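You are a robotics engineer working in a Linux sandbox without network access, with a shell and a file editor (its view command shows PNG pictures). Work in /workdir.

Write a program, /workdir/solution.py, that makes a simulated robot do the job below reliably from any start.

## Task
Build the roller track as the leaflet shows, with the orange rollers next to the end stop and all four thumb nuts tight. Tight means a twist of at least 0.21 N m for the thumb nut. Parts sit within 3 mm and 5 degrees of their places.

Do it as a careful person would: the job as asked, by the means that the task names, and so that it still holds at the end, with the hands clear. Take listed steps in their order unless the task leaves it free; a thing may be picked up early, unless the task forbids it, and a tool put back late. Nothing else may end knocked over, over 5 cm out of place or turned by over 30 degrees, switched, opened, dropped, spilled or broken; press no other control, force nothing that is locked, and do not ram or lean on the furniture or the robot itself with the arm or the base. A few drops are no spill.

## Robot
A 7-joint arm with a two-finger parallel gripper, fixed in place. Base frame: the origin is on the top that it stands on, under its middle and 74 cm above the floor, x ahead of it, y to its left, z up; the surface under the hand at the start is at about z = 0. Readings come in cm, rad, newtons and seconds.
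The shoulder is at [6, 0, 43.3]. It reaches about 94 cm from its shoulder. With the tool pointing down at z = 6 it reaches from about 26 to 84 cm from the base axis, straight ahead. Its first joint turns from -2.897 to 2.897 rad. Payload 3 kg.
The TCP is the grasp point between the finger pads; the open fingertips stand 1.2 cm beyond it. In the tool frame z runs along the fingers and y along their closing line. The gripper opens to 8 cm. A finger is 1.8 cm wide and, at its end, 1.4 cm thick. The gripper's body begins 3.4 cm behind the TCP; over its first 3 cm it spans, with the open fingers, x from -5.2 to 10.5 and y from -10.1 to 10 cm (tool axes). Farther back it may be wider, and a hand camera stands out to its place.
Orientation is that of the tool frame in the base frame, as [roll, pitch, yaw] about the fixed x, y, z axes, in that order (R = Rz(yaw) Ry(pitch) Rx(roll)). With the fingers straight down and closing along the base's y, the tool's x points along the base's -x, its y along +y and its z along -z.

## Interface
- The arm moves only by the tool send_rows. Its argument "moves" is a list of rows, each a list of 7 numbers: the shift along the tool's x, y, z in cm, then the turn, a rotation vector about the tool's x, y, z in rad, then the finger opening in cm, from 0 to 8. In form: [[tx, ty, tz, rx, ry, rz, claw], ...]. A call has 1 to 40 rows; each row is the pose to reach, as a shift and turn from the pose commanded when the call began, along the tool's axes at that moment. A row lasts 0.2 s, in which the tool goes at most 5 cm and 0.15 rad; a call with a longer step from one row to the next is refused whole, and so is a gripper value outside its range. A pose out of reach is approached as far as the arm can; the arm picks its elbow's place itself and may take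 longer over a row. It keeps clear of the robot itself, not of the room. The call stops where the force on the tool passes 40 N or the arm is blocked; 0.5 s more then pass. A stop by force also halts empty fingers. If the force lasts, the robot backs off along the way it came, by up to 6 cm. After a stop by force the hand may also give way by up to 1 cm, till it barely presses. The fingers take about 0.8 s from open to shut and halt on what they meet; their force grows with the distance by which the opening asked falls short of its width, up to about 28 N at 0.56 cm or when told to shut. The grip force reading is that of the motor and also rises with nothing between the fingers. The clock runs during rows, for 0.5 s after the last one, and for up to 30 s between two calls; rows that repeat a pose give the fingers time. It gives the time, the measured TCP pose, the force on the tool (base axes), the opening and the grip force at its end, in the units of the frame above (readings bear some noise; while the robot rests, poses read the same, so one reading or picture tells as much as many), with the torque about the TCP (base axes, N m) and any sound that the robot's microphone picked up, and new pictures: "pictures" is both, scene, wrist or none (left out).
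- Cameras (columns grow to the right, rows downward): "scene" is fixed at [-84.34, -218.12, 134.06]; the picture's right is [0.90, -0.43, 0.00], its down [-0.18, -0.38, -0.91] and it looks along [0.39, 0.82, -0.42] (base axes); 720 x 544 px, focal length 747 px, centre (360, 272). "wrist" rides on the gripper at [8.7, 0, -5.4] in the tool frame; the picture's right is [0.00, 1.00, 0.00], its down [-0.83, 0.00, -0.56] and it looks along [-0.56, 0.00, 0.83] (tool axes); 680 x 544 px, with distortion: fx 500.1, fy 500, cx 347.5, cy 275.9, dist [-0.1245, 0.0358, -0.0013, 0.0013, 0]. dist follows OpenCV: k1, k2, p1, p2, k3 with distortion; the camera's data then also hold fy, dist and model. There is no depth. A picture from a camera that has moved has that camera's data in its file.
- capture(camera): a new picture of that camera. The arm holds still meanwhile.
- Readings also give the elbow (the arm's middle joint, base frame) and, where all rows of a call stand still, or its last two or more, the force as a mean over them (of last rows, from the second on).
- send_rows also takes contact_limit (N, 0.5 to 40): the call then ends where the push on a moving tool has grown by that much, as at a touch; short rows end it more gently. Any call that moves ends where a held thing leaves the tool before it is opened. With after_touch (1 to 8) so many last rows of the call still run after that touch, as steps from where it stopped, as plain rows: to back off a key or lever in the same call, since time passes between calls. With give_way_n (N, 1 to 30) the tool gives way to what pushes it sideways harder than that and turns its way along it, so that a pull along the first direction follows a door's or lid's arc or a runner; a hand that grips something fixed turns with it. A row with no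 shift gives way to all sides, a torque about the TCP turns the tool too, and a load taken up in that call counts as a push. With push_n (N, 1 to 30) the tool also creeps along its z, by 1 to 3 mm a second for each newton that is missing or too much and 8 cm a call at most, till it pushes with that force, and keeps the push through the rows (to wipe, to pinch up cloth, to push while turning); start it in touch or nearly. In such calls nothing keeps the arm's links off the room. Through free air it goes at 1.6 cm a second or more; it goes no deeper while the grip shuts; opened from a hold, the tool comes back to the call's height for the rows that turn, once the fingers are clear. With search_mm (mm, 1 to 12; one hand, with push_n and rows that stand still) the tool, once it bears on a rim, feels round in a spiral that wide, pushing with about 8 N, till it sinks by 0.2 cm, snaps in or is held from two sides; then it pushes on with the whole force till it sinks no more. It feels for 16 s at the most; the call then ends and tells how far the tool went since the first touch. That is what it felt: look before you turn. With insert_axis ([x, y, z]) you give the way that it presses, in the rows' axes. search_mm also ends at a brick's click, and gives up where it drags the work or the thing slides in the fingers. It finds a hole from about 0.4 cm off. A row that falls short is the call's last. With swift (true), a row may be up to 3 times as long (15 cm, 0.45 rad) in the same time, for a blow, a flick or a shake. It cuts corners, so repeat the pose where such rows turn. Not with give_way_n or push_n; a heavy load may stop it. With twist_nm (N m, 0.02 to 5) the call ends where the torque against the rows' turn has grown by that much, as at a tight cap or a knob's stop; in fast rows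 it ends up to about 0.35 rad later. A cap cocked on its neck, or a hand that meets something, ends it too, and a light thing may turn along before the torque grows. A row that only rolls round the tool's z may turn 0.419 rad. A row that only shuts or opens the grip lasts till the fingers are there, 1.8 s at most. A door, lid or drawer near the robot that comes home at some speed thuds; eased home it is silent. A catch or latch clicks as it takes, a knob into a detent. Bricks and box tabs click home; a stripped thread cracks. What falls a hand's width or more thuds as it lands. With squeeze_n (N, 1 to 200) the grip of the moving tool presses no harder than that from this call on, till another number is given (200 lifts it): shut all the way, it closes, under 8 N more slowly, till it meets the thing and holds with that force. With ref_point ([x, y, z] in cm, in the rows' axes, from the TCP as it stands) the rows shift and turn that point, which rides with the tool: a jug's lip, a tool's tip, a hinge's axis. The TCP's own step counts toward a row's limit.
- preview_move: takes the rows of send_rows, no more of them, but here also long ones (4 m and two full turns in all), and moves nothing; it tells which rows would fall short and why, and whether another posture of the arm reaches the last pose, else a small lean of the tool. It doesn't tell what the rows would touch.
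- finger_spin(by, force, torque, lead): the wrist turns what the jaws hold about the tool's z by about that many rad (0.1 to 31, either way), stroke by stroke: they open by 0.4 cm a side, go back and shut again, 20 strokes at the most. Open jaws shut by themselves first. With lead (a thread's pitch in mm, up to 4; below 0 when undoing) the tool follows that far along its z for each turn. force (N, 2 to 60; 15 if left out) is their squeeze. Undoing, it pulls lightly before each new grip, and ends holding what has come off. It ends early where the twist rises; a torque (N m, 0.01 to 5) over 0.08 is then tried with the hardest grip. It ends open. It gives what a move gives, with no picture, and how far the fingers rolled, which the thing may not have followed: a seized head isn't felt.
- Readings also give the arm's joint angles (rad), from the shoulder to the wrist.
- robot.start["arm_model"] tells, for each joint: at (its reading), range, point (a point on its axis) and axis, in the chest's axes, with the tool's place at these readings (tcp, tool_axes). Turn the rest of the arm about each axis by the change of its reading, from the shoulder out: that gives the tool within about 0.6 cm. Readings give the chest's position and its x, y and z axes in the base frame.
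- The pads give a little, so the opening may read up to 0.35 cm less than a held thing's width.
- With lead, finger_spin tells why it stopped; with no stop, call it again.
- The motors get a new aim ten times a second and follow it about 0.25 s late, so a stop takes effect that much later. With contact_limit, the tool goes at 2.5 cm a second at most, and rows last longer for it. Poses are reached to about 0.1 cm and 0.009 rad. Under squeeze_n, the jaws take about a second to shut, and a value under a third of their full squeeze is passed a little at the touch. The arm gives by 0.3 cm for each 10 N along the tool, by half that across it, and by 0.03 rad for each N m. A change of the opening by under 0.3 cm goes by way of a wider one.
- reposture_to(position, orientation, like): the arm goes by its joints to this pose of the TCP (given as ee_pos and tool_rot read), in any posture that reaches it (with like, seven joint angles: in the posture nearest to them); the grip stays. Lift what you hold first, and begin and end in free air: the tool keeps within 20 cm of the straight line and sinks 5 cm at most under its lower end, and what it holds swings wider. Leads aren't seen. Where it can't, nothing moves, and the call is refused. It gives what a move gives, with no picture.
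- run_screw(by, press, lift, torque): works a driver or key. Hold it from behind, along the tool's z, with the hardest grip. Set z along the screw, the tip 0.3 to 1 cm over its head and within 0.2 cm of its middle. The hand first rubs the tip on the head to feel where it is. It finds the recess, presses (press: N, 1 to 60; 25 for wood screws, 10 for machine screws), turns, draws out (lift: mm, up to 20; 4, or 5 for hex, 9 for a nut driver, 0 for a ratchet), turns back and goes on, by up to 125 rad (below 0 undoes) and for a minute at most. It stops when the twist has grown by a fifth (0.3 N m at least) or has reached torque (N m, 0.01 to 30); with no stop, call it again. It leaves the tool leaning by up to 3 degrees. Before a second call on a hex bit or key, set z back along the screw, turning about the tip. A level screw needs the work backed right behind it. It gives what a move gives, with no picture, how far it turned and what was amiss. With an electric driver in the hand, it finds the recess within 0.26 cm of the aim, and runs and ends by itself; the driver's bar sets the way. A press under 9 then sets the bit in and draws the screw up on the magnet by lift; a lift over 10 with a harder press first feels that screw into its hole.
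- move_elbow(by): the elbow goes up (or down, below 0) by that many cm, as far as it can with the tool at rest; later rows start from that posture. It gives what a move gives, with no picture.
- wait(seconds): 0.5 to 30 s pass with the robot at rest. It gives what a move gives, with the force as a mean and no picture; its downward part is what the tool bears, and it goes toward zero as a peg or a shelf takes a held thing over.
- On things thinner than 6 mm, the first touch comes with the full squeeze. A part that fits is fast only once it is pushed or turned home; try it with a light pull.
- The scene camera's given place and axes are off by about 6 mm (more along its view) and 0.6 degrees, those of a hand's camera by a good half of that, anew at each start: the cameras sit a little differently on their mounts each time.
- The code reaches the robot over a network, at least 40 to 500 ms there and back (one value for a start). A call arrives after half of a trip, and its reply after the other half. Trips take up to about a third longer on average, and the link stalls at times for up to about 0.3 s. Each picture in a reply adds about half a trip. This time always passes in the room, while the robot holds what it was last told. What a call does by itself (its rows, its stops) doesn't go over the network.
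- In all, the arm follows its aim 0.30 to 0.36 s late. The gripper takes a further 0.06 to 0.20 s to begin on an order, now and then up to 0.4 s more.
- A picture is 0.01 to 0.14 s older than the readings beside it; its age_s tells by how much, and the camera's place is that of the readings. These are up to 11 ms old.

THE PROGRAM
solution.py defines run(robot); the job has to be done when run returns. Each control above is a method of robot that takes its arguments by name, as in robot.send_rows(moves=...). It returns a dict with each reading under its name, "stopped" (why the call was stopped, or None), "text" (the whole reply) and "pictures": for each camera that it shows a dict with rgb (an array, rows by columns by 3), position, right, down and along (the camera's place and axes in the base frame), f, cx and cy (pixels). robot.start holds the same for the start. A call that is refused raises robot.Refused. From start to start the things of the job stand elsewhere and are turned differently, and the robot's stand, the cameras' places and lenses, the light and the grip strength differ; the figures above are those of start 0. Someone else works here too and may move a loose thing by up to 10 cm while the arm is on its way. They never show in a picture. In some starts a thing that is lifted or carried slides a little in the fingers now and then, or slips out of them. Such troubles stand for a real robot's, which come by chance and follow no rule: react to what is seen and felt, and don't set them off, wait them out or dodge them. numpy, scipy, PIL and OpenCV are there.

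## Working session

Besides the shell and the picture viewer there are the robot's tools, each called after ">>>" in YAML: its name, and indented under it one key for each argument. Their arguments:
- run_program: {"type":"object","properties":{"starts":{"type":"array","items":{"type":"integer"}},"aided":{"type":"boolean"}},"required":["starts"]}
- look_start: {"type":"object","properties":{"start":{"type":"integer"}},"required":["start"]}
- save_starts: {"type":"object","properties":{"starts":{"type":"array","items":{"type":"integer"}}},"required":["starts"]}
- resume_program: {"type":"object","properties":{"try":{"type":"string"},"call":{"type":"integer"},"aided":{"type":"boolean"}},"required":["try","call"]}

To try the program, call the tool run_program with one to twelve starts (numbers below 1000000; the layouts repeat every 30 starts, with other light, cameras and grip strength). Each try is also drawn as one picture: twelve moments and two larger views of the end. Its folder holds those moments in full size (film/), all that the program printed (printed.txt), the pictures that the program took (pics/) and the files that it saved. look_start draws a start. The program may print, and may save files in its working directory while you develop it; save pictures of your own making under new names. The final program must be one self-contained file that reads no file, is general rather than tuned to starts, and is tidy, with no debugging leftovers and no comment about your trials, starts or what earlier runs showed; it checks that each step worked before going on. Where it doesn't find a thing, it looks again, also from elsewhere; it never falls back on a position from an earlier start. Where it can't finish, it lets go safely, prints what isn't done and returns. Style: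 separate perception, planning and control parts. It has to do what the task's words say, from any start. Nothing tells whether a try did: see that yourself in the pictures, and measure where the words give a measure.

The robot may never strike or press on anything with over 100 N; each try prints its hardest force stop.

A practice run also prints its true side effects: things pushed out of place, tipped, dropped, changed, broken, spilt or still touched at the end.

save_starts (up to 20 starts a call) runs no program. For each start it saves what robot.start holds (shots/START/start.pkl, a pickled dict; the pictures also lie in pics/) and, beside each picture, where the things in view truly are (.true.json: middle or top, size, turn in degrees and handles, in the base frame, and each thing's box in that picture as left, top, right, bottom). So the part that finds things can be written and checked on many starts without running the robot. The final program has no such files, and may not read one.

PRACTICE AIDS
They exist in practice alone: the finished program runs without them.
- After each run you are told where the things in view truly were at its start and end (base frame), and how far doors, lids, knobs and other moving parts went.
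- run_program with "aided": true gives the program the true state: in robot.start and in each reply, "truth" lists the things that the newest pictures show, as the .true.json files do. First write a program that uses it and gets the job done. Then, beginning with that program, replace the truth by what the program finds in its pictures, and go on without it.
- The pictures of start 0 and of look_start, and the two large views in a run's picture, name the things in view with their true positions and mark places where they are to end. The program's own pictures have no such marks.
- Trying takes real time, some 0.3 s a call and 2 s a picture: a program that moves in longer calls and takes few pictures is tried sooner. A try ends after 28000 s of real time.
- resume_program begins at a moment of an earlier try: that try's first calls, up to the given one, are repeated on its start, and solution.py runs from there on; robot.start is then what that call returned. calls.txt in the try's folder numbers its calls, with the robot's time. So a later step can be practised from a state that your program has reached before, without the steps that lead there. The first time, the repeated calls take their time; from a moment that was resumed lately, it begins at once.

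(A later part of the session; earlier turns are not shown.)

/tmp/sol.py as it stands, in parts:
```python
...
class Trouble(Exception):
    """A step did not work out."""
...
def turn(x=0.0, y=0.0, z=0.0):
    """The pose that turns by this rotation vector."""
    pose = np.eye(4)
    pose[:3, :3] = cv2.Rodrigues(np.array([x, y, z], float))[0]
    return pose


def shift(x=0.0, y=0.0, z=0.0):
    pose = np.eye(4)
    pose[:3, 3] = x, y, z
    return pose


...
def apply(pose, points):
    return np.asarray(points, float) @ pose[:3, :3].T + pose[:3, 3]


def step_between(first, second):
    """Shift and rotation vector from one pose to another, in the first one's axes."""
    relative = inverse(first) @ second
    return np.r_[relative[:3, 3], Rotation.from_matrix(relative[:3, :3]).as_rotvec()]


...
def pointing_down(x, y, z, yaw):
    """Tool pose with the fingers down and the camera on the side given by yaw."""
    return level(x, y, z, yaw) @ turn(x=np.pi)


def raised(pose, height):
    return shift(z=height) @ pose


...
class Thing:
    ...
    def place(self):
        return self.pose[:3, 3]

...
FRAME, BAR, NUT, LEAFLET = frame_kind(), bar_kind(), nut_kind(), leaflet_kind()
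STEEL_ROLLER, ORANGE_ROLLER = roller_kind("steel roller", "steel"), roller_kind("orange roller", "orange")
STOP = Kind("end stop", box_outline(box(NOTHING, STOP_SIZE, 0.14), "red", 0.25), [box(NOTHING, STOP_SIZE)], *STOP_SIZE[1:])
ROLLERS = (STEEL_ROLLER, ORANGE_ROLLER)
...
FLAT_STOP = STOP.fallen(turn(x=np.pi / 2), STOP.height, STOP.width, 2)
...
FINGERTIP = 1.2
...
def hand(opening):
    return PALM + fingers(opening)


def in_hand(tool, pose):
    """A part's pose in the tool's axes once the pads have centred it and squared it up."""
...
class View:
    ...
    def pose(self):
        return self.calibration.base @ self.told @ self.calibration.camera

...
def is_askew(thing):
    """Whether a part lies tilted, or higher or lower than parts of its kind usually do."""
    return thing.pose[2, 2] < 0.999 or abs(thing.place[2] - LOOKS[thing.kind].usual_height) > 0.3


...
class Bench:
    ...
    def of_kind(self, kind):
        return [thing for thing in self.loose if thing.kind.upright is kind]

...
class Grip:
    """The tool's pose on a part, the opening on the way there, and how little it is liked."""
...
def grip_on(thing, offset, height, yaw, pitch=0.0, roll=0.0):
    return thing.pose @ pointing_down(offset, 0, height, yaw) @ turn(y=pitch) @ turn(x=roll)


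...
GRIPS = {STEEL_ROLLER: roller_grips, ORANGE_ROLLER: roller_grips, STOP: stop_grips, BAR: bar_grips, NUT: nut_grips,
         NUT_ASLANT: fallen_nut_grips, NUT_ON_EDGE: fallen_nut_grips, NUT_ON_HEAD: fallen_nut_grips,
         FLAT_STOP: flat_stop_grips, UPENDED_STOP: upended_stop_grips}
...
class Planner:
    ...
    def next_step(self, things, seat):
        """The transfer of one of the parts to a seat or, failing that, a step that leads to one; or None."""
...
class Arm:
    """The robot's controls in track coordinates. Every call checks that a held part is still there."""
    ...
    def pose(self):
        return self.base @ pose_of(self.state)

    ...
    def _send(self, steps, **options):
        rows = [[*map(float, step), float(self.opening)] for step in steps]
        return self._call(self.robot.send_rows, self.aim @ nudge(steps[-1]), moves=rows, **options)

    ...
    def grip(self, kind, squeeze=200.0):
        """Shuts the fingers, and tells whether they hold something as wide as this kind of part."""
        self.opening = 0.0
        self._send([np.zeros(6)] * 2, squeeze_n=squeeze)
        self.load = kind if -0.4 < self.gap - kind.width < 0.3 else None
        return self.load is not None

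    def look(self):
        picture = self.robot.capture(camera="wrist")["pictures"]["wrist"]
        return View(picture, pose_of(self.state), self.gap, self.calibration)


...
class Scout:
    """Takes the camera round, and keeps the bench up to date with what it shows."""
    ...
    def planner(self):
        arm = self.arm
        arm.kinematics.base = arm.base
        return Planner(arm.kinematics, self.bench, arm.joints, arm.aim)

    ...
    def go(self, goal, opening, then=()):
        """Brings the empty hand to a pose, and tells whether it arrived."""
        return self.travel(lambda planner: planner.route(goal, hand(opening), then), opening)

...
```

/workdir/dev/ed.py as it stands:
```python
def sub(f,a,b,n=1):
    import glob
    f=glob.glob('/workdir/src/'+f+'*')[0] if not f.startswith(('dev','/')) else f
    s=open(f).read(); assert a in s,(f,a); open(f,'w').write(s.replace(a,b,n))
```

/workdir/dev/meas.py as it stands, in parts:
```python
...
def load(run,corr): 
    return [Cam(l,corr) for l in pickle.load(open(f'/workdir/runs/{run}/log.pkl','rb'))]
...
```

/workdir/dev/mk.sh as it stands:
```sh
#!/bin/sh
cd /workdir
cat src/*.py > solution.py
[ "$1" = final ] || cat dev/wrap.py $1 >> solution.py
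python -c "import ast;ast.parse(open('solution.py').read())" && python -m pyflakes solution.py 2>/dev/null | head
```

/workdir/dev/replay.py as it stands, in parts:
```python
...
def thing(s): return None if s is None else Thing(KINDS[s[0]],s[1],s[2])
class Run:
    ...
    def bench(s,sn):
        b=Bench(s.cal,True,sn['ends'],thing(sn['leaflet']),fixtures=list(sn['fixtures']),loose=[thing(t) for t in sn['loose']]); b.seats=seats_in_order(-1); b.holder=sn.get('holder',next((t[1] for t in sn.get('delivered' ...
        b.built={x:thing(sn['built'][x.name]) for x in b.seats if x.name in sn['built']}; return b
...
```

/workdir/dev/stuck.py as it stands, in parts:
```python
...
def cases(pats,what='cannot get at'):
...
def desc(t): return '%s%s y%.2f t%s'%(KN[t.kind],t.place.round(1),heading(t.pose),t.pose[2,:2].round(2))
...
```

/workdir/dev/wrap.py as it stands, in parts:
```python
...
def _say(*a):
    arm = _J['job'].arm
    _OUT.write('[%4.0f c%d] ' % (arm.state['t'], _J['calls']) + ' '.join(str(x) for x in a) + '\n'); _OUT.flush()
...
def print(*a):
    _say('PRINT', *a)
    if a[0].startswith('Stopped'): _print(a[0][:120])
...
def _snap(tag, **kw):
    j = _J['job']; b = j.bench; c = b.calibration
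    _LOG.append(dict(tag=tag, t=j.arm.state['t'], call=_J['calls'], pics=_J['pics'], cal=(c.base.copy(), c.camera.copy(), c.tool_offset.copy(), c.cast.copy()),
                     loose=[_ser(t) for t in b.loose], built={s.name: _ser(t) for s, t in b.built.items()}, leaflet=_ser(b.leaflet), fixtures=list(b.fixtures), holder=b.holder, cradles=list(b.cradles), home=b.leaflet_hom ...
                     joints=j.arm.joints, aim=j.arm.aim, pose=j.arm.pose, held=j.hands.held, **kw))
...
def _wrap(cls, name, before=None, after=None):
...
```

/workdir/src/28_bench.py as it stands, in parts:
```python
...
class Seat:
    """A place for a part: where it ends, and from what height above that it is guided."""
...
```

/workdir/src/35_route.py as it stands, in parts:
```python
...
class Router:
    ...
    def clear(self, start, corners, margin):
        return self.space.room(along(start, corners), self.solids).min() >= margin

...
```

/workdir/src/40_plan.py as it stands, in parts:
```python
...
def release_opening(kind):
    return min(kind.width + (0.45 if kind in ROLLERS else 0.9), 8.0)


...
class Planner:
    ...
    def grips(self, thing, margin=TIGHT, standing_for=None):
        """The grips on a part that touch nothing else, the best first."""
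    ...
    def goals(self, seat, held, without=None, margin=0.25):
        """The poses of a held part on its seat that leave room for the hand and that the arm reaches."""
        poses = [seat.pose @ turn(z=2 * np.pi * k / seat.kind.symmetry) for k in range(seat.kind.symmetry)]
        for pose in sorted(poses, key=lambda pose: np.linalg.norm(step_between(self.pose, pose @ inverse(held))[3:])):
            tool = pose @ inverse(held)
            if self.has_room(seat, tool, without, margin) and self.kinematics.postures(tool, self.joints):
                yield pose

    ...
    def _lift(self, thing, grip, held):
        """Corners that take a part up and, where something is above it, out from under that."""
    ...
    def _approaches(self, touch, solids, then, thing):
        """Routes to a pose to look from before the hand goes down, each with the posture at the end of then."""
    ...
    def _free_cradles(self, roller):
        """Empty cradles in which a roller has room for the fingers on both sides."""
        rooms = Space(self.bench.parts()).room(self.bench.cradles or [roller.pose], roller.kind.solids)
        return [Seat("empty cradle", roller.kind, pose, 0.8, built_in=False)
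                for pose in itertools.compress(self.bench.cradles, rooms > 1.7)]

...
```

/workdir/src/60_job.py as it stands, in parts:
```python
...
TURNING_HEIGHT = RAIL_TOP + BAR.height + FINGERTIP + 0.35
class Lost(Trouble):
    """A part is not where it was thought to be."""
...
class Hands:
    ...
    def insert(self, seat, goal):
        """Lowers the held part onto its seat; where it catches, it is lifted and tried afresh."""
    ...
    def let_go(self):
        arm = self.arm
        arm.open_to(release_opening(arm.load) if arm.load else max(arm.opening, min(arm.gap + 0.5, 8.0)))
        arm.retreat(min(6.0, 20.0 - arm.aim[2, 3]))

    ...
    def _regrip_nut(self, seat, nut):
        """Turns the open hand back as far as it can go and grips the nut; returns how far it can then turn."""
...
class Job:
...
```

```bash
cd /workdir && python - <<'E'
import sys; sys.path.insert(0,'dev')
from ed import sub
sub('60','''        if step is None:
            doubt = "" if bench.out_of_reach else min(things, key=lambda thing: thing.support)
            bench.out_of_reach.clear()
            raise Trouble(f"the hand cannot get at any {seat.kind.name}")
''','''        if step is None and bench.out_of_reach:
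            return bench.out_of_reach.clear()
        if step is None:
            raise Lost(min(things, key=lambda thing: thing.support), "the hand cannot get at the {}")
''')
sub('60','''    """A part is not where it was thought to be."""

    def __init__(self, thing):
        super().__init__(f"the {thing.kind.name} is not where it was")
''','''    """A part has to be looked for afresh."""

    def __init__(self, thing, reason="the {} is not where it was"):
        super().__init__(reason.format(thing.kind.name))
''')
E
timeout 580 python dev/stuck.py '026*' 027_start213 | cut -c1-260
```

```text
026_start61 ['guide bar[-12.2   1.2   0.9] y1.56 t[0. 0.]', 'guide bar[-23.2  -4.8   0.7] y1.43 t[0. 0.]'] -> None 7s
026_start62 ['steel roller[ 0.6 31.9  2.3] y0.01 t[0. 0.]', 'steel roller[ 0.6 36.5  2.4] y-0.00 t[0. 0.]', 'steel roller[13.9 12.3  2.4] y1.59 t[0. 0.]'] -> ('steel roller in notch 5', array([ 0.  ,  0.1 , -0.35,  0.  ,  0.  ,  0.  ]), 3.1) 0s
026_start62 ['steel roller[ 0.6 36.5  2.4] y-0.00 t[0. 0.]', 'steel roller[13.9 12.3  2.4] y1.59 t[0. 0.]'] -> ('steel roller in notch 6', array([ 0.  ,  0.1 , -0.35,  0.  ,  0.  , -3.14]), 3.1) 0s
026_start62 ['steel roller[13.9 12.3  2.4] y1.59 t[0. 0.]'] -> None 0s
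026_start62 ['end stop[-14.5 -34.3   4.3] y-1.57 t[0. 0.]'] -> ('end stop in its slot', array([ 1.5,  0. , -1.1,  0. ,  0. ,  0. ]), 2.6) 0s
026_start64 ['steel roller[ 0.5 43.5  2.4] y-0.00 t[0. 0.]'] -> None 1s
026_start64 ['orange roller[ 0.5 40.7  2.3] y-0.00 t[0. 0.]'] -> ('orange roller in notch 9', array([ 0.  ,  0.68, -1.11, -0.  ,  0.85, -3.02]), 3.1) 0s
026_start64 ['flat stop[-11.6 -25.8   3.4] y-0.51 t[0.15 0.54]'] -> None 0s
026_start65 ['steel roller[ 0.1 17.2  1.2] y0.00 t[-0.   -0.01]'] -> None 0s
026_start66 ['slant nut[-17.7  13.3   1.1] y2.03 t[0. 0.]'] -> ('drag', array([0., 9., 0.])) 0s
026_start67 ['flat stop[ -0.1 -25.4   3.8] y-0.11 t[-0.08  0.62]'] -> None 0s
026_start69 ['steel roller[ 0.6 32.1  2.4] y-0.00 t[0. 0.]', 'steel roller[ 0.2 44.   2.4] y-0.03 t[ 0.06 -0.  ]'] -> ('steel roller in notch 6', array([-0.  , -0.55, -1.61, -0.33,  0.  , -0.  ]), 4.6) 0s
026_start69 ['steel roller[ 0.2 44.   2.4] y-0.03 t[ 0.06 -0.  ]'] -> ('steel roller in notch 7', array([-0.  , -0.55, -1.61, -0.33,  0.  , -0.  ]), 4.6) 0s
026_start69 ['orange roller[ 0.5 40.7  2.4] y0.00 t[0. 0.]'] -> ('orange roller in notch 9', array([-0.  ,  0.55, -1.61, -0.  ,  0.52, -3.1 ]), 4.6) 0s
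026_start69 ['edge nut[-11.5  19.    1.3] y-1.54 t[0. 0.]'] -> ('drag', array([-1.,  9.,  0.])) 1s
026_start72 ['steel roller[ 0.2 44.   2.3] y0.00 t[0. 0.]'] -> ('steel roller in notch 7', array([ 0.  , -0.55, -1.61,  0.  , -0.52, -3.1 ]), 4.6) 0s
026_start72 ['orange roller[ 0.5 40.8  2.4] y0.00 t[0. 0.]'] -> ('orange roller in notch 9', array([-0.  ,  0.44, -0.9 , -0.  ,  0.85, -3.02]), 3.1) 0s
026_start72 ['guide bar[12.8  0.   0.8] y1.55 t[0. 0.]'] -> ('drag', array([ 0., 12.,  0.])) 2s
026_start73 ['steel roller[ 0.6 36.3  2.4] y-0.00 t[0. 0.]', 'steel roller[12.8 17.   2.4] y1.53 t[0. 0.]'] -> ('steel roller in notch 6', array([ 0.  ,  0.1 , -0.35, -0.  ,  0.  , -3.14]), 3.1) 0s
026_start73 ['steel roller[12.8 17.   2.4] y1.53 t[0. 0.]'] -> None 0s
026_start73 ['edge nut[10.1 -7.9  6.7] y3.11 t[-0.26  0.01]'] -> None 0s
026_start78 ['steel roller[ 0.4 24.8  1.3] y0.01 t[-0.  0.]'] -> ('steel roller in notch 7', array([ 0.  , -0.11, -0.99,  0.  , -0.17, -3.14]), 4.6) 0s
026_start79 ['guide bar[-12.2  -1.7   0.9] y-1.55 t[0. 0.]', 'guide bar[-11.7  -1.1   2.7] y-1.55 t[ 0.01 -0.11]'] -> ('drag', array([-6.,  0.,  0.])) 6s
27_start213 ['thumb nut[-22.8  21.9   0.7] y0.00 t[0. 0.]'] -> ('parking place', array([ 0.44, -0.12, -1.  , -0.99,  0.13,  2.72]), 5.0) 0s
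```

```bash
cd /workdir && cat > /tmp/c.py <<'E'
import sys; sys.path.insert(0,'/workdir/dev')
from stuck import *
for name,R,P,seat,T in cases(['026_start64']):
    o=[x for x in P.bench.loose if x.kind is ORANGE_ROLLER and x.place[1]>0][0]
    S=P._free_cradles(o); print([desc(x) for x in P.bench.loose if x.kind in ROLLERS],[s.pose[1,3].round(1) for s in S])
    for g in P.grips(o)[:6]:
        held=in_hand(g.pose,o.pose); tg=[(s,gl) for s in S for gl in P.goals(s,held,o)]
        lift=P._lift(o,g,held)
        print(step_between(o.pose@turn(x=np.pi),g.pose).round(2),len(tg),lift is not None, lift and next(P._approaches(g.pose,hand(g.opening),lift,o),None) is not None)
    break
E
python /tmp/c.py | cut -c1-330
```

```text
['orange roller[ 0.5 40.7  2.3] y-0.00 t[0. 0.]', 'orange roller[  0.5 -33.3   2.4] y-0.00 t[0. 0.]', 'steel roller[ 0.5 43.5  2.4] y-0.00 t[0. 0.]'] [np.float64(-28.8), np.float64(27.7), np.float64(31.9), np.float64(36.5), np.float64(-37.5), np.float64(-41.9)]
[ 0.    0.68 -1.11 -0.    0.85 -3.02] 10 True True
[-0.    0.76 -1.06 -0.    0.85 -3.02] 10 True True
[ 0.    0.59 -1.16 -0.    0.85 -3.02] 10 True True
[ 0.    0.68 -1.11  0.55 -0.   -0.  ] 10 True True
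[ 0.    0.76 -1.06  0.55 -0.   -0.  ] 10 True True
[ 0.    0.59 -1.16  0.55 -0.   -0.  ] 10 True True
```

```bash
cd /workdir && python - <<'E'
import sys; sys.path.insert(0,'dev')
from ed import sub
sub('40','''Seat("empty cradle", roller.kind, pose, 0.8, built_in=False)''','''Seat("empty cradle", roller.kind, pose, 1.5, built_in=False)''')
E
timeout 580 python dev/stuck.py '026_start64' | cut -c1-260; grep -n -B14 -m1 "cannot get at any end stop" runs/026_start62/trace.txt | cut -c1-190; grep -n -A40 -m1 "ADVANCE end stop" runs/026_start66/trace.txt | cut -c1-190
```

```text
026_start64 ['steel roller[ 0.5 43.5  2.4] y-0.00 t[0. 0.]'] -> ('empty cradle', array([ 0.  ,  0.68, -1.11, -0.  ,  0.85, -3.02]), 3.1) 0s
026_start64 ['orange roller[ 0.5 40.7  2.3] y-0.00 t[0. 0.]'] -> ('orange roller in notch 9', array([ 0.  ,  0.68, -1.11, -0.  ,  0.85, -3.02]), 3.1) 0s
026_start64 ['flat stop[-11.6 -25.8   3.4] y-0.51 t[0.15 0.54]'] -> None 0s
275-[ 818 c421]   again True p89 d [0.08, -0.02, 0.0, 0.0, -0.0] s0.99  err [0.01, -0.04, 0.17]
276-[ 825 c424]   creep False left [-0.04, -0.03, -0.06] F [-0.4, 0.8, -0.3] T [0.02, 0.0, 0.02]
277-[ 826 c425]   grip True 0.58 34.4 [-14.48, -35.5, 5.51]
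278-[ 828 c427]   DROP
279-[ 831 c428]   !! move OutOfReach the arm does not reach a pose
280-[ 831 c428] PRINT Trouble with the end stop in its slot: the arm does not reach a pose.
281-[ 831 c428]  PUT BACK
282-[ 833 c429]   !! no clear way
283-[ 835 c430]   creep True left [-0.11, 0.05, -7.47] F [-0.9, -0.7, 1.0] T [-0.01, 0.05, 0.01]
284-[ 835 c430]   let go at [-14.38, -34.05, 7.5]
285-[ 838 c432] search ['end stop'] [-14.36, -34.0, 13.54]
286-[ 838 c432]   steer --ss- [-0.7, 0.2, 0.4, 2.7, 2.6, -0.2, 1.8] [-0.9, -0.4, 0.0, 2.9, 0.4, 1.2, 0.4]
287-[ 857 c443]   add end sto [-14.47, -34.28, 4.33] y-1.57 s0.99  err [0.04, 0.11, 0.16]
288-[ 857 c443] ADVANCE end stop in its slot
289:[ 857 c443]   !! _advance Trouble the hand cannot get at any end stop
193:[ 764 c365] ADVANCE end stop in its slot
194-[ 764 c365]  take end sto [-14.49, -34.02, 4.3] y-1.57 s0.96 grip [1.5, 0.0, -1.1, 0.0, 0.0, 0.0] 2.6 -> end stop in its slot
195-[ 771 c368]   again True p99 d [0.18, 0.02, -0.0, -0.0, 0.01] s0.98  err [0.02, -0.16, 0.11]
196-[ 781 c373]   creep False left [0.04, -0.03, -0.1] F [0.1, -0.7, -0.2] T [0.0, 0.02, -0.02]
197-[ 783 c374]   grip True 0.6 30.6 [-14.52, -35.66, 5.5]
198-[ 788 c378]   held p100 d [0.0, 0.0, 0.0, 0.0]  err [0.0, -0.12, 0.16]
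199-[ 788 c379]   DROP
200-[ 793 c380]   !! move Slipped the end stop slipped out of the fingers
201-[ 793 c380] PRINT Trouble with the end stop in its slot: the end stop slipped out of the fingers.
202-[ 793 c380]   let go at [-9.59, -29.43, 9.52]
203-[ 796 c382] search ['end stop'] [-9.56, -29.36, 15.43]
204-[ 809 c389]   add flat st [-10.02, -32.35, 2.21] y-1.57 s1.00 tilt [-0.0, 0.36]  err [-0.03, -0.02, 0.12] TILT 68
205-[ 831 c393]   steer -s- [-0.9, 0.3, 1.0, 2.3, -0.2, 1.3, 0.2] [0.4, 0.2, -0.0, 2.2, 0.2, 1.3, 0.3]
206-[ 836 c396] INSPECT []
207-[ 836 c396] ADVANCE end stop in its slot
208-[ 836 c396]  drag flat st [-10.02, -32.35, 2.21] y-1.57 s1.00 tilt [-0.0, 0.36] [-10.56, -32.36, 3.61] [0.0, -12.0, 0.0]
209-[ 836 c396]   steer -ss- [0.4, 0.2, 0.0, 2.2, 0.2, 1.3, 0.3] [-1.9, 0.6, 0.5, 2.5, -2.4, -0.1, -0.6]
210-[ 850 c402]   again True p107 d [-0.16, 0.03, -0.13, -0.0, 0.01] s0.98  err [0.05, 0.14, 0.02] TILT 68
211-[ 860 c407]   creep True left [0.22, -0.05, -0.58] F [0.2, 0.2, 1.0] T [0.01, 0.02, -0.01]
212-[ 864 c410]   press True [-0.6, 0.3, 8.8]
213-[ 866 c411]   creep True left [0.06, -11.32, -0.06] F [-1.3, -1.3, 4.5] T [-0.04, -0.06, -0.05]
214-[ 868 c412] search ['end stop'] [-9.94, -44.19, 2.11]
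215-[ 874 c415]   steer -ss- [-1.4, 0.3, 0.6, 2.1, -0.6, 1.3, -0.4] [-1.1, 0.0, -0.0, 2.5, -1.4, 0.2, -1.4]
216-[ 885 c421]   add flat st [-10.01, -32.43, 2.27] y-1.58 s0.99 tilt [0.01, 0.37]  err [-0.02, 0.11, 0.18] TILT 68
217-[ 885 c421] ADVANCE end stop in its slot
218-[ 885 c421]  drag flat st [-10.01, -32.43, 2.27] y-1.58 s0.99 tilt [0.01, 0.37] [-10.56, -32.41, 3.66] [0.0, -12.0, 0.0]
219-[ 885 c421]   steer -ss- [-1.0, 0.1, 0.3, 2.3, -0.4, 1.2, -0.4] [-0.9, 0.3, 0.0, 2.7, 2.0, 0.3, 1.1]
220-[ 914 c426]   again True p111 d [0.05, -0.05, -0.03, 0.02, -0.0] s1.00  err [-0.06, 0.06, 0.13] TILT 68
221-[ 923 c430]   creep True left [0.09, 0.02, -0.47] F [-0.7, 0.9, 0.3] T [0.0, -0.03, 0.02]
222-[ 926 c432]   press True [-2.2, 3.0, 13.0]
223-[ 937 c434]   creep False left [0.1, 0.03, -0.0] F [0.0, -0.8, 0.0] T [0.0, 0.02, 0.01]
224-[ 939 c435] search ['end stop'] [-10.04, -44.48, 2.22]
225-[ 939 c435]   steer -s- [-0.9, 0.6, -0.1, 2.3, 1.6, 0.4, 1.4] [-0.8, 0.3, 0.0, 2.1, -0.4, 1.3, -0.6]
226-[ 961 c445]   add flat st [-10.08, -32.67, 2.18] y-1.58 s0.97 tilt [0.01, 0.37]  err [-0.09, 0.07, 0.09] TILT 68
227-[ 961 c445] ADVANCE end stop in its slot
228-[ 961 c445]  drag flat st [-10.08, -32.67, 2.18] y-1.58 s0.97 tilt [0.01, 0.37] [-10.64, -32.64, 3.58] [0.0, -12.0, 0.0]
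229-[ 961 c445]   steer -s- [-1.0, -0.3, -0.1, 2.9, 1.1, 0.6, 1.1] [-0.9, 0.3, 0.0, 2.6, 1.9, 0.3, 1.1]
230-[ 988 c450]   again True p115 d [0.09, 0.08, 0.0, 0.02, -0.0] s1.00  err [-0.02, -0.02, 0.13] TILT 68
231-[ 996 c453]   creep True left [0.17, -0.1, -0.46] F [-0.7, 0.4, 1.2] T [-0.03, 0.0, 0.04]
232-[1000 c456]   press True [-0.7, -0.3, 7.5]
233-[1002 c457]   creep True left [0.02, -11.73, -0.07] F [-1.0, -0.7, 3.1] T [-0.1, 0.02, -0.02]
```

```bash
cd /workdir && cat > /tmp/c.py <<'E'
import sys; sys.path.insert(0,'/workdir/dev')
from stuck import *
import sol
def allstops():
    for d in sorted(glob.glob('/workdir/runs/02[3-7]*')):
        try: R=Run(d)
        except Exception: continue
        last=None
        for sn in R.snaps:
            if sn['tag']=='advance' and 'end stop' in sn['seat']:
                P=R.planner(sn); T=P.bench.of_kind(STOP)
                if T and (T[0].kind is FLAT_STOP or is_askew(T[0])) and (last is None or np.linalg.norm(last-T[0].place)>2):
                    last=T[0].place; yield d[-11:],R,P,[s for s in P.bench.seats if s.kind is STOP][0],T
def wide(stop):
    return [Grip(grip_on(stop, offset * np.cos(yaw), height, yaw, pitch) @ shift(0.9 * np.sign(pitch), 0, -FINGERTIP),
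                 8.0, 0.1 * abs(offset) - pitch+height) for offset in (0, 2,-2,4,-4,6,-6,7.3,-7.3) for yaw in (np.pi, 0) for pitch in (0, -0.25,.25) for height in (-.15,0.1)]
if __name__=='__main__':
  for name,R,P,seat,T in allstops():
    t=T[0]; out=[]
    for f in (flat_stop_grips,wide):
        sol.GRIPS[FLAT_STOP]=f; t0=time.time(); s=P.next_step(T,seat)
        out.append((len(P.grips(t)),None if s is None else 'drag %s'%(s.end-s.touch)[:2,3].round(0) if isinstance(s,Drag) else (s.seat.name[:6],step_between(s.thing.pose@turn(x=np.pi),s.grip.pose)[0].round(1).item())))
    print(name,desc(t),out,flush=True)
E
timeout 580 python /tmp/c.py | cut -c1-230
```

```text
025_start32 end stop[ -9.3 -33.6   2.2] y-1.57 t[-0.   -0.84] [(0, None), (0, None)]
025_start37 flat stop[-10.3 -33.9   3.2] y1.25 t[ 0.07 -0.  ] [(0, 'drag [ -4. -15.]'), (16, ("stop's", 4.6))]
025_start37 flat stop[-11.6 -38.7   2.9] y1.25 t[0.16 0.  ] [(0, 'drag [-6. -9.]'), (42, ("stop's", -6.6))]
025_start37 flat stop[-12.7 -41.1   2.1] y1.30 t[ 0.2 -0. ] [(0, 'drag [-6. -6.]'), (40, ("stop's", -4.6))]
025_start37 flat stop[-15.3 -43.8   0.3] y1.31 t[0. 0.] [(8, ("stop's", 0.0)), (70, ("stop's", -1.4))]
025_start40 flat stop[ -9.9 -29.9   3.4] y0.54 t[ 0.14 -0.  ] [(4, ("stop's", -0.6)), (26, ("stop's", -1.4))]
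025_start40 flat stop[-15.  -32.1   2.6] y0.29 t[0.17 0.  ] [(0, 'drag [-3.  0.]'), (72, ("stop's", -4.6))]
025_start40 flat stop[-16.  -40.3   2.2] y0.37 t[0.18 0.01] [(5, ("stop's", -2.0)), (80, ("stop's", -1.4))]
025_start40 flat stop[-13.8 -47.7   1.8] y0.43 t[0.18 0.  ] [(7, ("stop's", -0.0)), (72, ("stop's", 1.4))]
025_start40 upended stop[-15.1 -34.    8.9] y-1.57 t[-0.    0.06] [(18, ("stop's", 2.2)), (18, ("stop's", 2.2))]
025_start47 flat stop[-15.4 -40.8   1.9] y0.50 t[0.15 0.  ] [(5, ("stop's", -2.0)), (56, ("stop's", -1.4))]
025_start54 flat stop[-11.2 -33.3   2.6] y-1.57 t[-0. -0.] [(0, 'drag [ -1. -15.]'), (4, ("stop's", -7.9))]
025_start54 flat stop[-11.9 -41.6   0.2] y-1.47 t[0. 0.] [(0, 'drag [ 0. -3.]'), (26, ("stop's", 5.4))]
026_start64 flat stop[-11.6 -25.8   3.4] y-0.51 t[0.15 0.54] [(0, None), (2, ("stop's", -4.6))]
026_start65 end stop[-14.5 -31.8   5.3] y-1.57 t[0.05 0.02] [(4, ('end st', 1.5)), (4, ('end st', 1.5))]
026_start66 flat stop[-10.  -32.4   2.2] y-1.57 t[-0.    0.36] [(0, 'drag [  0. -12.]'), (24, ("stop's", -6.6))]
026_start67 flat stop[ -0.1 -25.4   3.8] y-0.11 t[-0.08  0.62] [(0, None), (10, ("stop's", -2.0))]
```

```bash
cd /workdir && python - <<'E'
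import sys; sys.path.insert(0,'dev')
from ed import sub
sub('40','''    """The fingertips go down to the table on both sides of the plate."""
    return [Grip(grip_on(stop, offset * np.cos(yaw), -0.15, yaw, pitch) @ shift(0.9 * np.sign(pitch), 0, -FINGERTIP),
                 8.0, 0.1 * abs(offset) - pitch) for offset in (0, 2) for yaw in (np.pi, 0) for pitch in (0, -0.25)]
''','''    """The fingertips go down on both sides of the plate, as far as they can and as near to its middle."""
    return [Grip(grip_on(stop, offset, height, yaw, pitch) @ shift(0.9 * np.sign(pitch), 0, -FINGERTIP),
                 8.0, 0.2 * abs(offset) + abs(pitch) + height)
            for offset in np.linspace(-7, 7, 9) for height in (-1.0, -0.5, -0.15) for yaw in (np.pi, 0)
            for pitch in (0, -0.25, 0.25)]
''')
E
sed -i 's/for f in (flat_stop_grips,wide)/for f in (flat_stop_grips,)/; s/step_between(s.thing.pose@turn(x=np.pi),s.grip.pose)\[0\].round(1).item()/step_between(s.thing.pose@turn(x=np.pi),s.grip.pose).round(1).tolist()/' /tmp/c.py; timeout 580 python /tmp/c.py | cut -c1-230; grep -h -A32 -m1 "take flat" runs/025_start40/trace.txt runs/025_start47/trace.txt | cut -c1-170
```

```text
025_start32 end stop[ -9.3 -33.6   2.2] y-1.57 t[-0.   -0.84] [(0, None)]
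025_start37 flat stop[-10.3 -33.9   3.2] y1.25 t[ 0.07 -0.  ] [(8, ("stop's", [4.7, 0.0, -0.9, 0.4, 0.0, -3.1]))]
025_start37 flat stop[-11.6 -38.7   2.9] y1.25 t[0.16 0.  ] [(34, ("stop's", [-5.8, 0.0, -0.4, 0.4, 0.0, -3.1]))]
025_start37 flat stop[-12.7 -41.1   2.1] y1.30 t[ 0.2 -0. ] [(43, ("stop's", [-3.5, -0.0, -0.2, 0.0, 0.0, -3.1]))]
025_start37 flat stop[-15.3 -43.8   0.3] y1.31 t[0. 0.] [(35, ("stop's", [0.0, 0.0, -1.0, -0.0, 0.0, -3.1]))]
025_start40 flat stop[ -9.9 -29.9   3.4] y0.54 t[ 0.14 -0.  ] [(16, ("stop's", [-0.6, -0.0, -1.2, 0.0, -0.2, -0.0]))]
025_start40 flat stop[-15.  -32.1   2.6] y0.29 t[0.17 0.  ] [(88, ("stop's", [3.5, -0.0, -0.2, -0.0, 0.0, -3.1]))]
025_start40 flat stop[-16.  -40.3   2.2] y0.37 t[0.18 0.01] [(86, ("stop's", [-0.6, 0.0, -0.4, 0.0, -0.2, -0.0]))]
025_start40 flat stop[-13.8 -47.7   1.8] y0.43 t[0.18 0.  ] [(106, ("stop's", [-0.0, 0.0, -0.2, 0.0, 0.0, -3.1]))]
025_start40 upended stop[-15.1 -34.    8.9] y-1.57 t[-0.    0.06] [(18, ("stop's", [2.2, 0.0, -3.0, -1.5, -0.0, 2.8]))]
025_start47 flat stop[-15.4 -40.8   1.9] y0.50 t[0.15 0.  ] [(76, ("stop's", [-0.6, -0.0, -0.4, 0.0, -0.3, -0.0]))]
025_start54 flat stop[-11.2 -33.3   2.6] y-1.57 t[-0. -0.] [(4, ("stop's", [-7.6, -0.0, -0.9, 0.4, 0.0, -3.1]))]
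025_start54 flat stop[-11.9 -41.6   0.2] y-1.47 t[0. 0.] [(11, ("stop's", [5.2, 0.0, -1.0, 0.0, 0.0, 0.0]))]
026_start64 flat stop[-11.6 -25.8   3.4] y-0.51 t[0.15 0.54] [(0, None)]
026_start65 end stop[-14.5 -31.8   5.3] y-1.57 t[0.05 0.02] [(4, ('end st', [1.5, 0.0, -1.1, 0.0, 0.0, 0.0]))]
026_start66 flat stop[-10.  -32.4   2.2] y-1.57 t[-0.    0.36] [(10, ("stop's", [-5.2, -0.0, -1.0, 0.0, 0.0, 0.0]))]
026_start67 flat stop[ -0.1 -25.4   3.8] y-0.11 t[-0.08  0.62] [(2, ("stop's", [-2.3, -0.0, -1.2, -0.0, -0.2, -0.0]))]
[ 132 c59]  take flat st [-9.88, -29.94, 3.4] y0.54 s0.99 tilt [0.14, -0.0] grip [-0.58, -0.0, -1.24, 0.0, -0.25, -0.0] 8.0 -> stop's holder
[ 154 c61]   again True p23 d [-0.02, -0.02, -0.01, -0.0, 0.0] s0.79  err [0.05, -0.08, 0.12] TILT 85
[ 159 c64]   creep False left [-0.14, 0.06, -0.07] F [0.3, -0.1, -0.9] T [0.01, 0.0, 0.03]
[ 161 c65]   grip True 7.39 36.7 [-10.43, -30.45, 4.55]
[ 165 c69]   held p24 d [-0.234, -0.03, 0.097, -0.001]  err [-0.08, -0.08, 0.02] TILT 87
[ 165 c69]   steer -sss- [-0.1, 0.8, -0.8, 2.3, 1.1, 0.5, 0.8] [-1.6, 0.7, 0.0, 2.2, 1.5, 1.3, 0.2]
[ 170 c72]   STOP reposture_to the held thing left the tool; the commanded pose is now the measured one
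[ 172 c72]   !! swing Slipped the end stop slipped out of the fingers
[ 172 c72]   let go at [-14.5, -34.04, 14.24]
[ 175 c74] search ['end stop'] [-20.26, -34.31, 15.76]
[ 187 c81]   add flat st [-14.99, -32.08, 2.56] y0.29 s1.00 tilt [0.17, 0.0]  err [0.04, 0.01, 0.09] TILT 87
[ 187 c81] INSPECT []
[ 187 c81] ADVANCE end stop in its slot
[ 187 c81]  drag flat st [-14.99, -32.08, 2.56] y0.29 s1.00 tilt [0.17, 0.0] [-19.01, -33.29, 3.37] [-1.0, -12.0, 0.0]
[ 211 c84]   again True p28 d [-0.09, 0.01, 0.01, 0.0, 0.0] s0.90  err [-0.05, -0.01, 0.09] TILT 87
[ 216 c86]   creep True left [0.09, 0.01, -0.38] F [-0.2, 0.1, 0.4] T [-0.02, -0.01, -0.03]
[ 219 c89]   press True [-0.2, 2.4, 7.3]
[ 229 c91]   creep False left [0.03, 0.0, 0.09] F [-0.1, -0.2, 0.0] T [-0.01, -0.02, 0.0]
[ 231 c92] search ['end stop'] [-16.08, -44.1, 2.56]
[ 254 c101]   add flat st [-15.99, -40.29, 2.24] y0.37 s0.96 tilt [0.18, 0.01]  err [0.04, 0.01, 0.07] TILT 98
[ 254 c101] ADVANCE end stop in its slot
[ 254 c101]  take flat st [-15.99, -40.29, 2.24] y0.37 s0.96 tilt [0.18, 0.01] grip [-2.0, 0.0, -1.05, 0.0, 0.0, -3.14] 8.0 -> stop's holder
[ 274 c103]   again True p32 d [0.02, 0.09, -0.03, -0.0, -0.01] s0.82  err [0.03, 0.1, 0.05] TILT 98
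[ 278 c105]   creep False left [0.06, -0.04, -0.1] F [0.0, 0.7, -0.1] T [0.0, 0.0, -0.02]
[ 280 c106]   grip False 0.0 27.4 [-18.11, -40.99, 3.07]
[ 282 c107]   !! take Lost the end stop is not where it was
[ 282 c107]   let go at [-18.44, -41.01, 1.86]
[ 283 c108] search ['end stop'] [-16.0, -40.19, 2.22]
[ 291 c114]   add flat st [-13.81, -47.71, 1.78] y0.43 s1.00 tilt [0.18, 0.0]  err [0.03, -0.02, 0.11] TILT 90
[ 291 c114] ADVANCE end stop in its slot
[ 291 c114]  take flat st [-13.81, -47.71, 1.78] y0.43 s1.00 tilt [0.18, 0.0] grip [-0.0, 0.0, -1.05, 0.0, 0.0, -3.14] 8.0 -> stop's holder
[ 310 c116]   again True p36 d [-0.12, 0.04, 0.01, -0.0, -0.0] s1.00  err [-0.1, -0.03, 0.09] TILT 90
[ 315 c119]   creep False left [0.1, 0.07, 0.03] F [0.3, 0.0, -0.4] T [-0.01, 0.0, 0.03]
--
[ 125 c57]  take flat st [-15.45, -40.76, 1.87] y0.50 s0.68 tilt [0.15, 0.0] grip [-2.0, -0.0, -1.05, -0.0, 0.0, -3.14] 8.0 -> stop's holder
[ 143 c59]   again True p22 d [0.14, 0.07, 0.12, 0.0, -0.0] s0.75  err [0.04, 0.17, -0.07] TILT 80
[ 150 c64]   creep False left [-0.13, 0.04, -0.01] F [0.3, 0.6, -0.3] T [0.0, 0.03, 0.01]
[ 156 c65]   grip False 4.06 31.1 [-17.43, -41.69, 3.3]
[ 158 c66]   !! take Lost the end stop is not where it was
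[ 158 c66]   let go at [-16.01, -40.97, 2.32]
[ 160 c67] search ['end stop'] [-15.37, -40.64, 2.01]
[ 162 c69]   steer -s-- [-0.8, 0.2, -0.1, 2.2, -0.5, 1.2, -0.6] [-1.0, 0.4, 0.0, 1.9, -0.5, 1.2, -0.7]
[ 168 c75]   add flat st [-14.66, -42.21, 1.98] y0.76 s0.94 tilt [0.18, 0.0]  err [-0.04, 0.01, 0.1] TILT 85
[ 168 c75] ADVANCE end stop in its slot
[ 168 c75]  take flat st [-14.66, -42.21, 1.98] y0.76 s0.94 tilt [0.18, 0.0] grip [0.0, -0.0, -1.05, -0.0, 0.0, -3.14] 8.0 -> stop's holder
[ 186 c77]   again True p26 d [0.05, 0.01, 0.01, -0.0, -0.0] s0.78  err [-0.02, 0.05, 0.11] TILT 85
[ 191 c80]   creep False left [0.03, -0.06, 0.01] F [-1.0, -0.4, 0.2] T [-0.01, 0.03, 0.01]
[ 193 c81]   grip True 7.39 31.3 [-14.79, -42.24, 3.04]
[ 193 c82]   STOP send_rows stopped in row 3: the held thing left the tool; the commanded pose is now the measured one
[ 194 c82]   !! move Slipped the end stop slipped out of the fingers
[ 194 c82]   let go at [-14.79, -41.99, 2.69]
[ 197 c84] search ['end stop'] [-15.52, -42.82, 8.52]
[ 201 c87]   steer -s- [-0.8, 0.2, -0.2, 2.2, -0.5, 1.2, -0.7] [-1.4, 0.2, -0.0, 2.3, 0.9, 0.8, 1.1]
[ 216 c94]   add flat st [-14.36, -42.39, 1.99] y0.81 s0.99 tilt [0.18, 0.01]  err [-0.04, 0.02, 0.11] TILT 85
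[ 216 c94] INSPECT []
[ 216 c94] ADVANCE end stop in its slot
[ 216 c94]  take flat st [-14.36, -42.39, 1.99] y0.81 s0.99 tilt [0.18, 0.01] grip [0.0, 0.0, -1.05, -0.0, 0.0, -3.14] 8.0 -> stop's holder
[ 235 c96]   again True p30 d [-0.04, 0.06, 0.01, -0.0, -0.0] s0.81  err [-0.11, 0.04, 0.11] TILT 85
[ 240 c100]   creep False left [0.03, 0.05, -0.01] F [-0.3, 0.2, 0.5] T [-0.04, 0.0, -0.02]
[ 242 c101]   grip True 7.42 30.9 [-14.6, -42.56, 3.02]
[ 246 c105]   held p31 d [-0.02, 0.097, 0.072, 0.016]  err [-0.08, -0.02, 0.08] TILT 87
[ 246 c105]   steer -ss- [-1.6, 0.6, 0.3, 2.4, -0.1, 0.3, -2.0] [-1.6, 0.8, -0.0, 2.4, 1.5, 1.6, -0.0]
[ 257 c109]   held p32 d [0.001, -0.009, -0.043, 0.002]  err [-0.02, -0.07, 0.11] TILT 90
[ 262 c111]   creep True left [-0.0, -0.04, -1.83] F [0.2, -0.1, 0.8] T [0.05, -0.04, 0.0]
[ 262 c112]   held p33 d [0.007, -0.018, 0.002, -0.001]  err [-0.07, -0.1, 0.03] TILT 90
[ 264 c114]   held p34 d [-0.007, 0.027, 0.009, 0.001]  err [-0.09, -0.11, 0.09] TILT 90
[ 270 c118]   creep True left [-0.06, 0.03, -1.84] F [0.0, -0.4, 1.6] T [0.08, -0.04, 0.0]
```

```bash
cd /workdir && python - <<'E'
import json,glob
f=sorted(glob.glob('shots/1/**/*wrist*.true.json',recursive=True))[0]; J=json.load(open(f)); print([t for t in (J if isinstance(J,list) else J['things']) if 'nut' in t['name']][:1])
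E
cat > dev/drop2.py <<'E'

# ---- scenario: the real job with parts dropped on purpose; then the nuts are tried ----
_P = {'steel roller': [.25] * 9, 'orange roller': [.25] * 3, 'end stop': [.8], 'guide bar': [.25, .25], 'thumb nut': [.3] * 5}
_TRY_NUTS = True
def _survey(self, _f=Scout.survey):
    _f(self)
    _J['rng'] = np.random.default_rng(int(abs(self.arm.robot.start['pictures']['wrist']['rgb'].astype(int).sum())))
Scout.survey = _survey
def _grip(self, kind, *a, _f=Arm.grip):
    r = _f(self, kind, *a); _J['drop'] = None
    if r and not a and not kind.fallen_from and _P.get(kind.name) and _J['rng'].random() < _P[kind.name].pop(0):
        _J['drop'] = int(_J['rng'].choice([_J['rng'].integers(3, 9), _J['rng'].integers(6, 18)]))
    return r
Arm.grip = _grip
def _call(self, control, aim, _f=Arm._call, **kw):
    if _J.get('drop') is not None and self.load and 'contact_limit' not in kw and 'push_n' not in kw and 'seconds' not in kw:
        rows = kw.get('moves'); n = len(rows) if rows else 6
        if _J['drop'] >= n: _J['drop'] -= n
        else:
            k = _J['drop']; _J['drop'] = None; _J['dropped'] = True; wide = min(8., self.load.width + 1.2)
            rows = rows or [[0.] * 7]; k = min(k, len(rows) - 1)
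            rows = rows[:k] + [r[:6] + [wide] for r in rows[k:k + 3]]
            self.robot.send_rows(moves=rows); _say('  DROP'); self.opening = wide
            def r(**_):
                o = dict(self.robot.send_rows(moves=[[0.] * 6 + [wide]] * 2), stopped='dropped'); o['text'] += ' left the tool'; return o
            return _f(self, r, aim)
    return _f(self, control, aim, **kw)
Arm._call = _call
def _cancel(*a, **k): _J['drop'] = None
_wrap(Hands, 'insert', before=_cancel); _wrap(Hands, 'start_nut', before=_cancel)
def _adv(self, seat, _f=Job._advance):
    if self.arm.state['t'] > 3300: raise RuntimeError('time')
    return _f(self, seat)
Job._advance = _adv
def _build(self, _f=Job.build):
    _f(self); arm = self.arm; _snap('built')
    for seat, nut in self.bench.built.items():
        if seat.kind is not NUT or not _TRY_NUTS: continue
        poses = [pointing_down(*nut.place[:2], TURNING_HEIGHT, yaw) for yaw in np.pi * np.array([1.0, 0.5, 1.5, 0.0])]
        if not any(self.scout.go(raised(pose, 3.0), release_opening(NUT), [pose]) for pose in poses): continue
        def yaw():
            arm.look(); T = [t for t in _J['truth'] if 'nut' in t['name']]
            t = min(T, key=lambda t: np.linalg.norm(apply(arm.base, t['centre']) - nut.place)); return t['yaw']
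        y0 = yaw(); seq = []
        try: self.hands._regrip_nut(seat, nut)
        except Trouble: self.hands.let_go(); continue
        for _ in range(24):
            seq.append('%d:%.0f' % (round(100 * arm.twist), (y0 - yaw() + 180) % 360 - 180))
            if abs(float(seq[-1].split(':')[1])) > 6 or arm.twist > 0.5: break
            arm._send([np.array([0, 0, 0, 0, 0, 0.012 * k]) for k in (1, 2, 2)])
        _say('NUT TEST', seat.name, ' '.join(seq)); self.hands.let_go()
Job.build = _build
E
sh dev/mk.sh dev/drop2.py; cp -r src /tmp/src_028
```

```text
[{'name': 'thumb nut', 'centre': [22.9, 72.8, 0.8], 'size': [2.8, 2.8, 1.6], 'yaw': -152.0, 'tilt': 0, 'foot_top_z': [0.0, 1.6]}]
```

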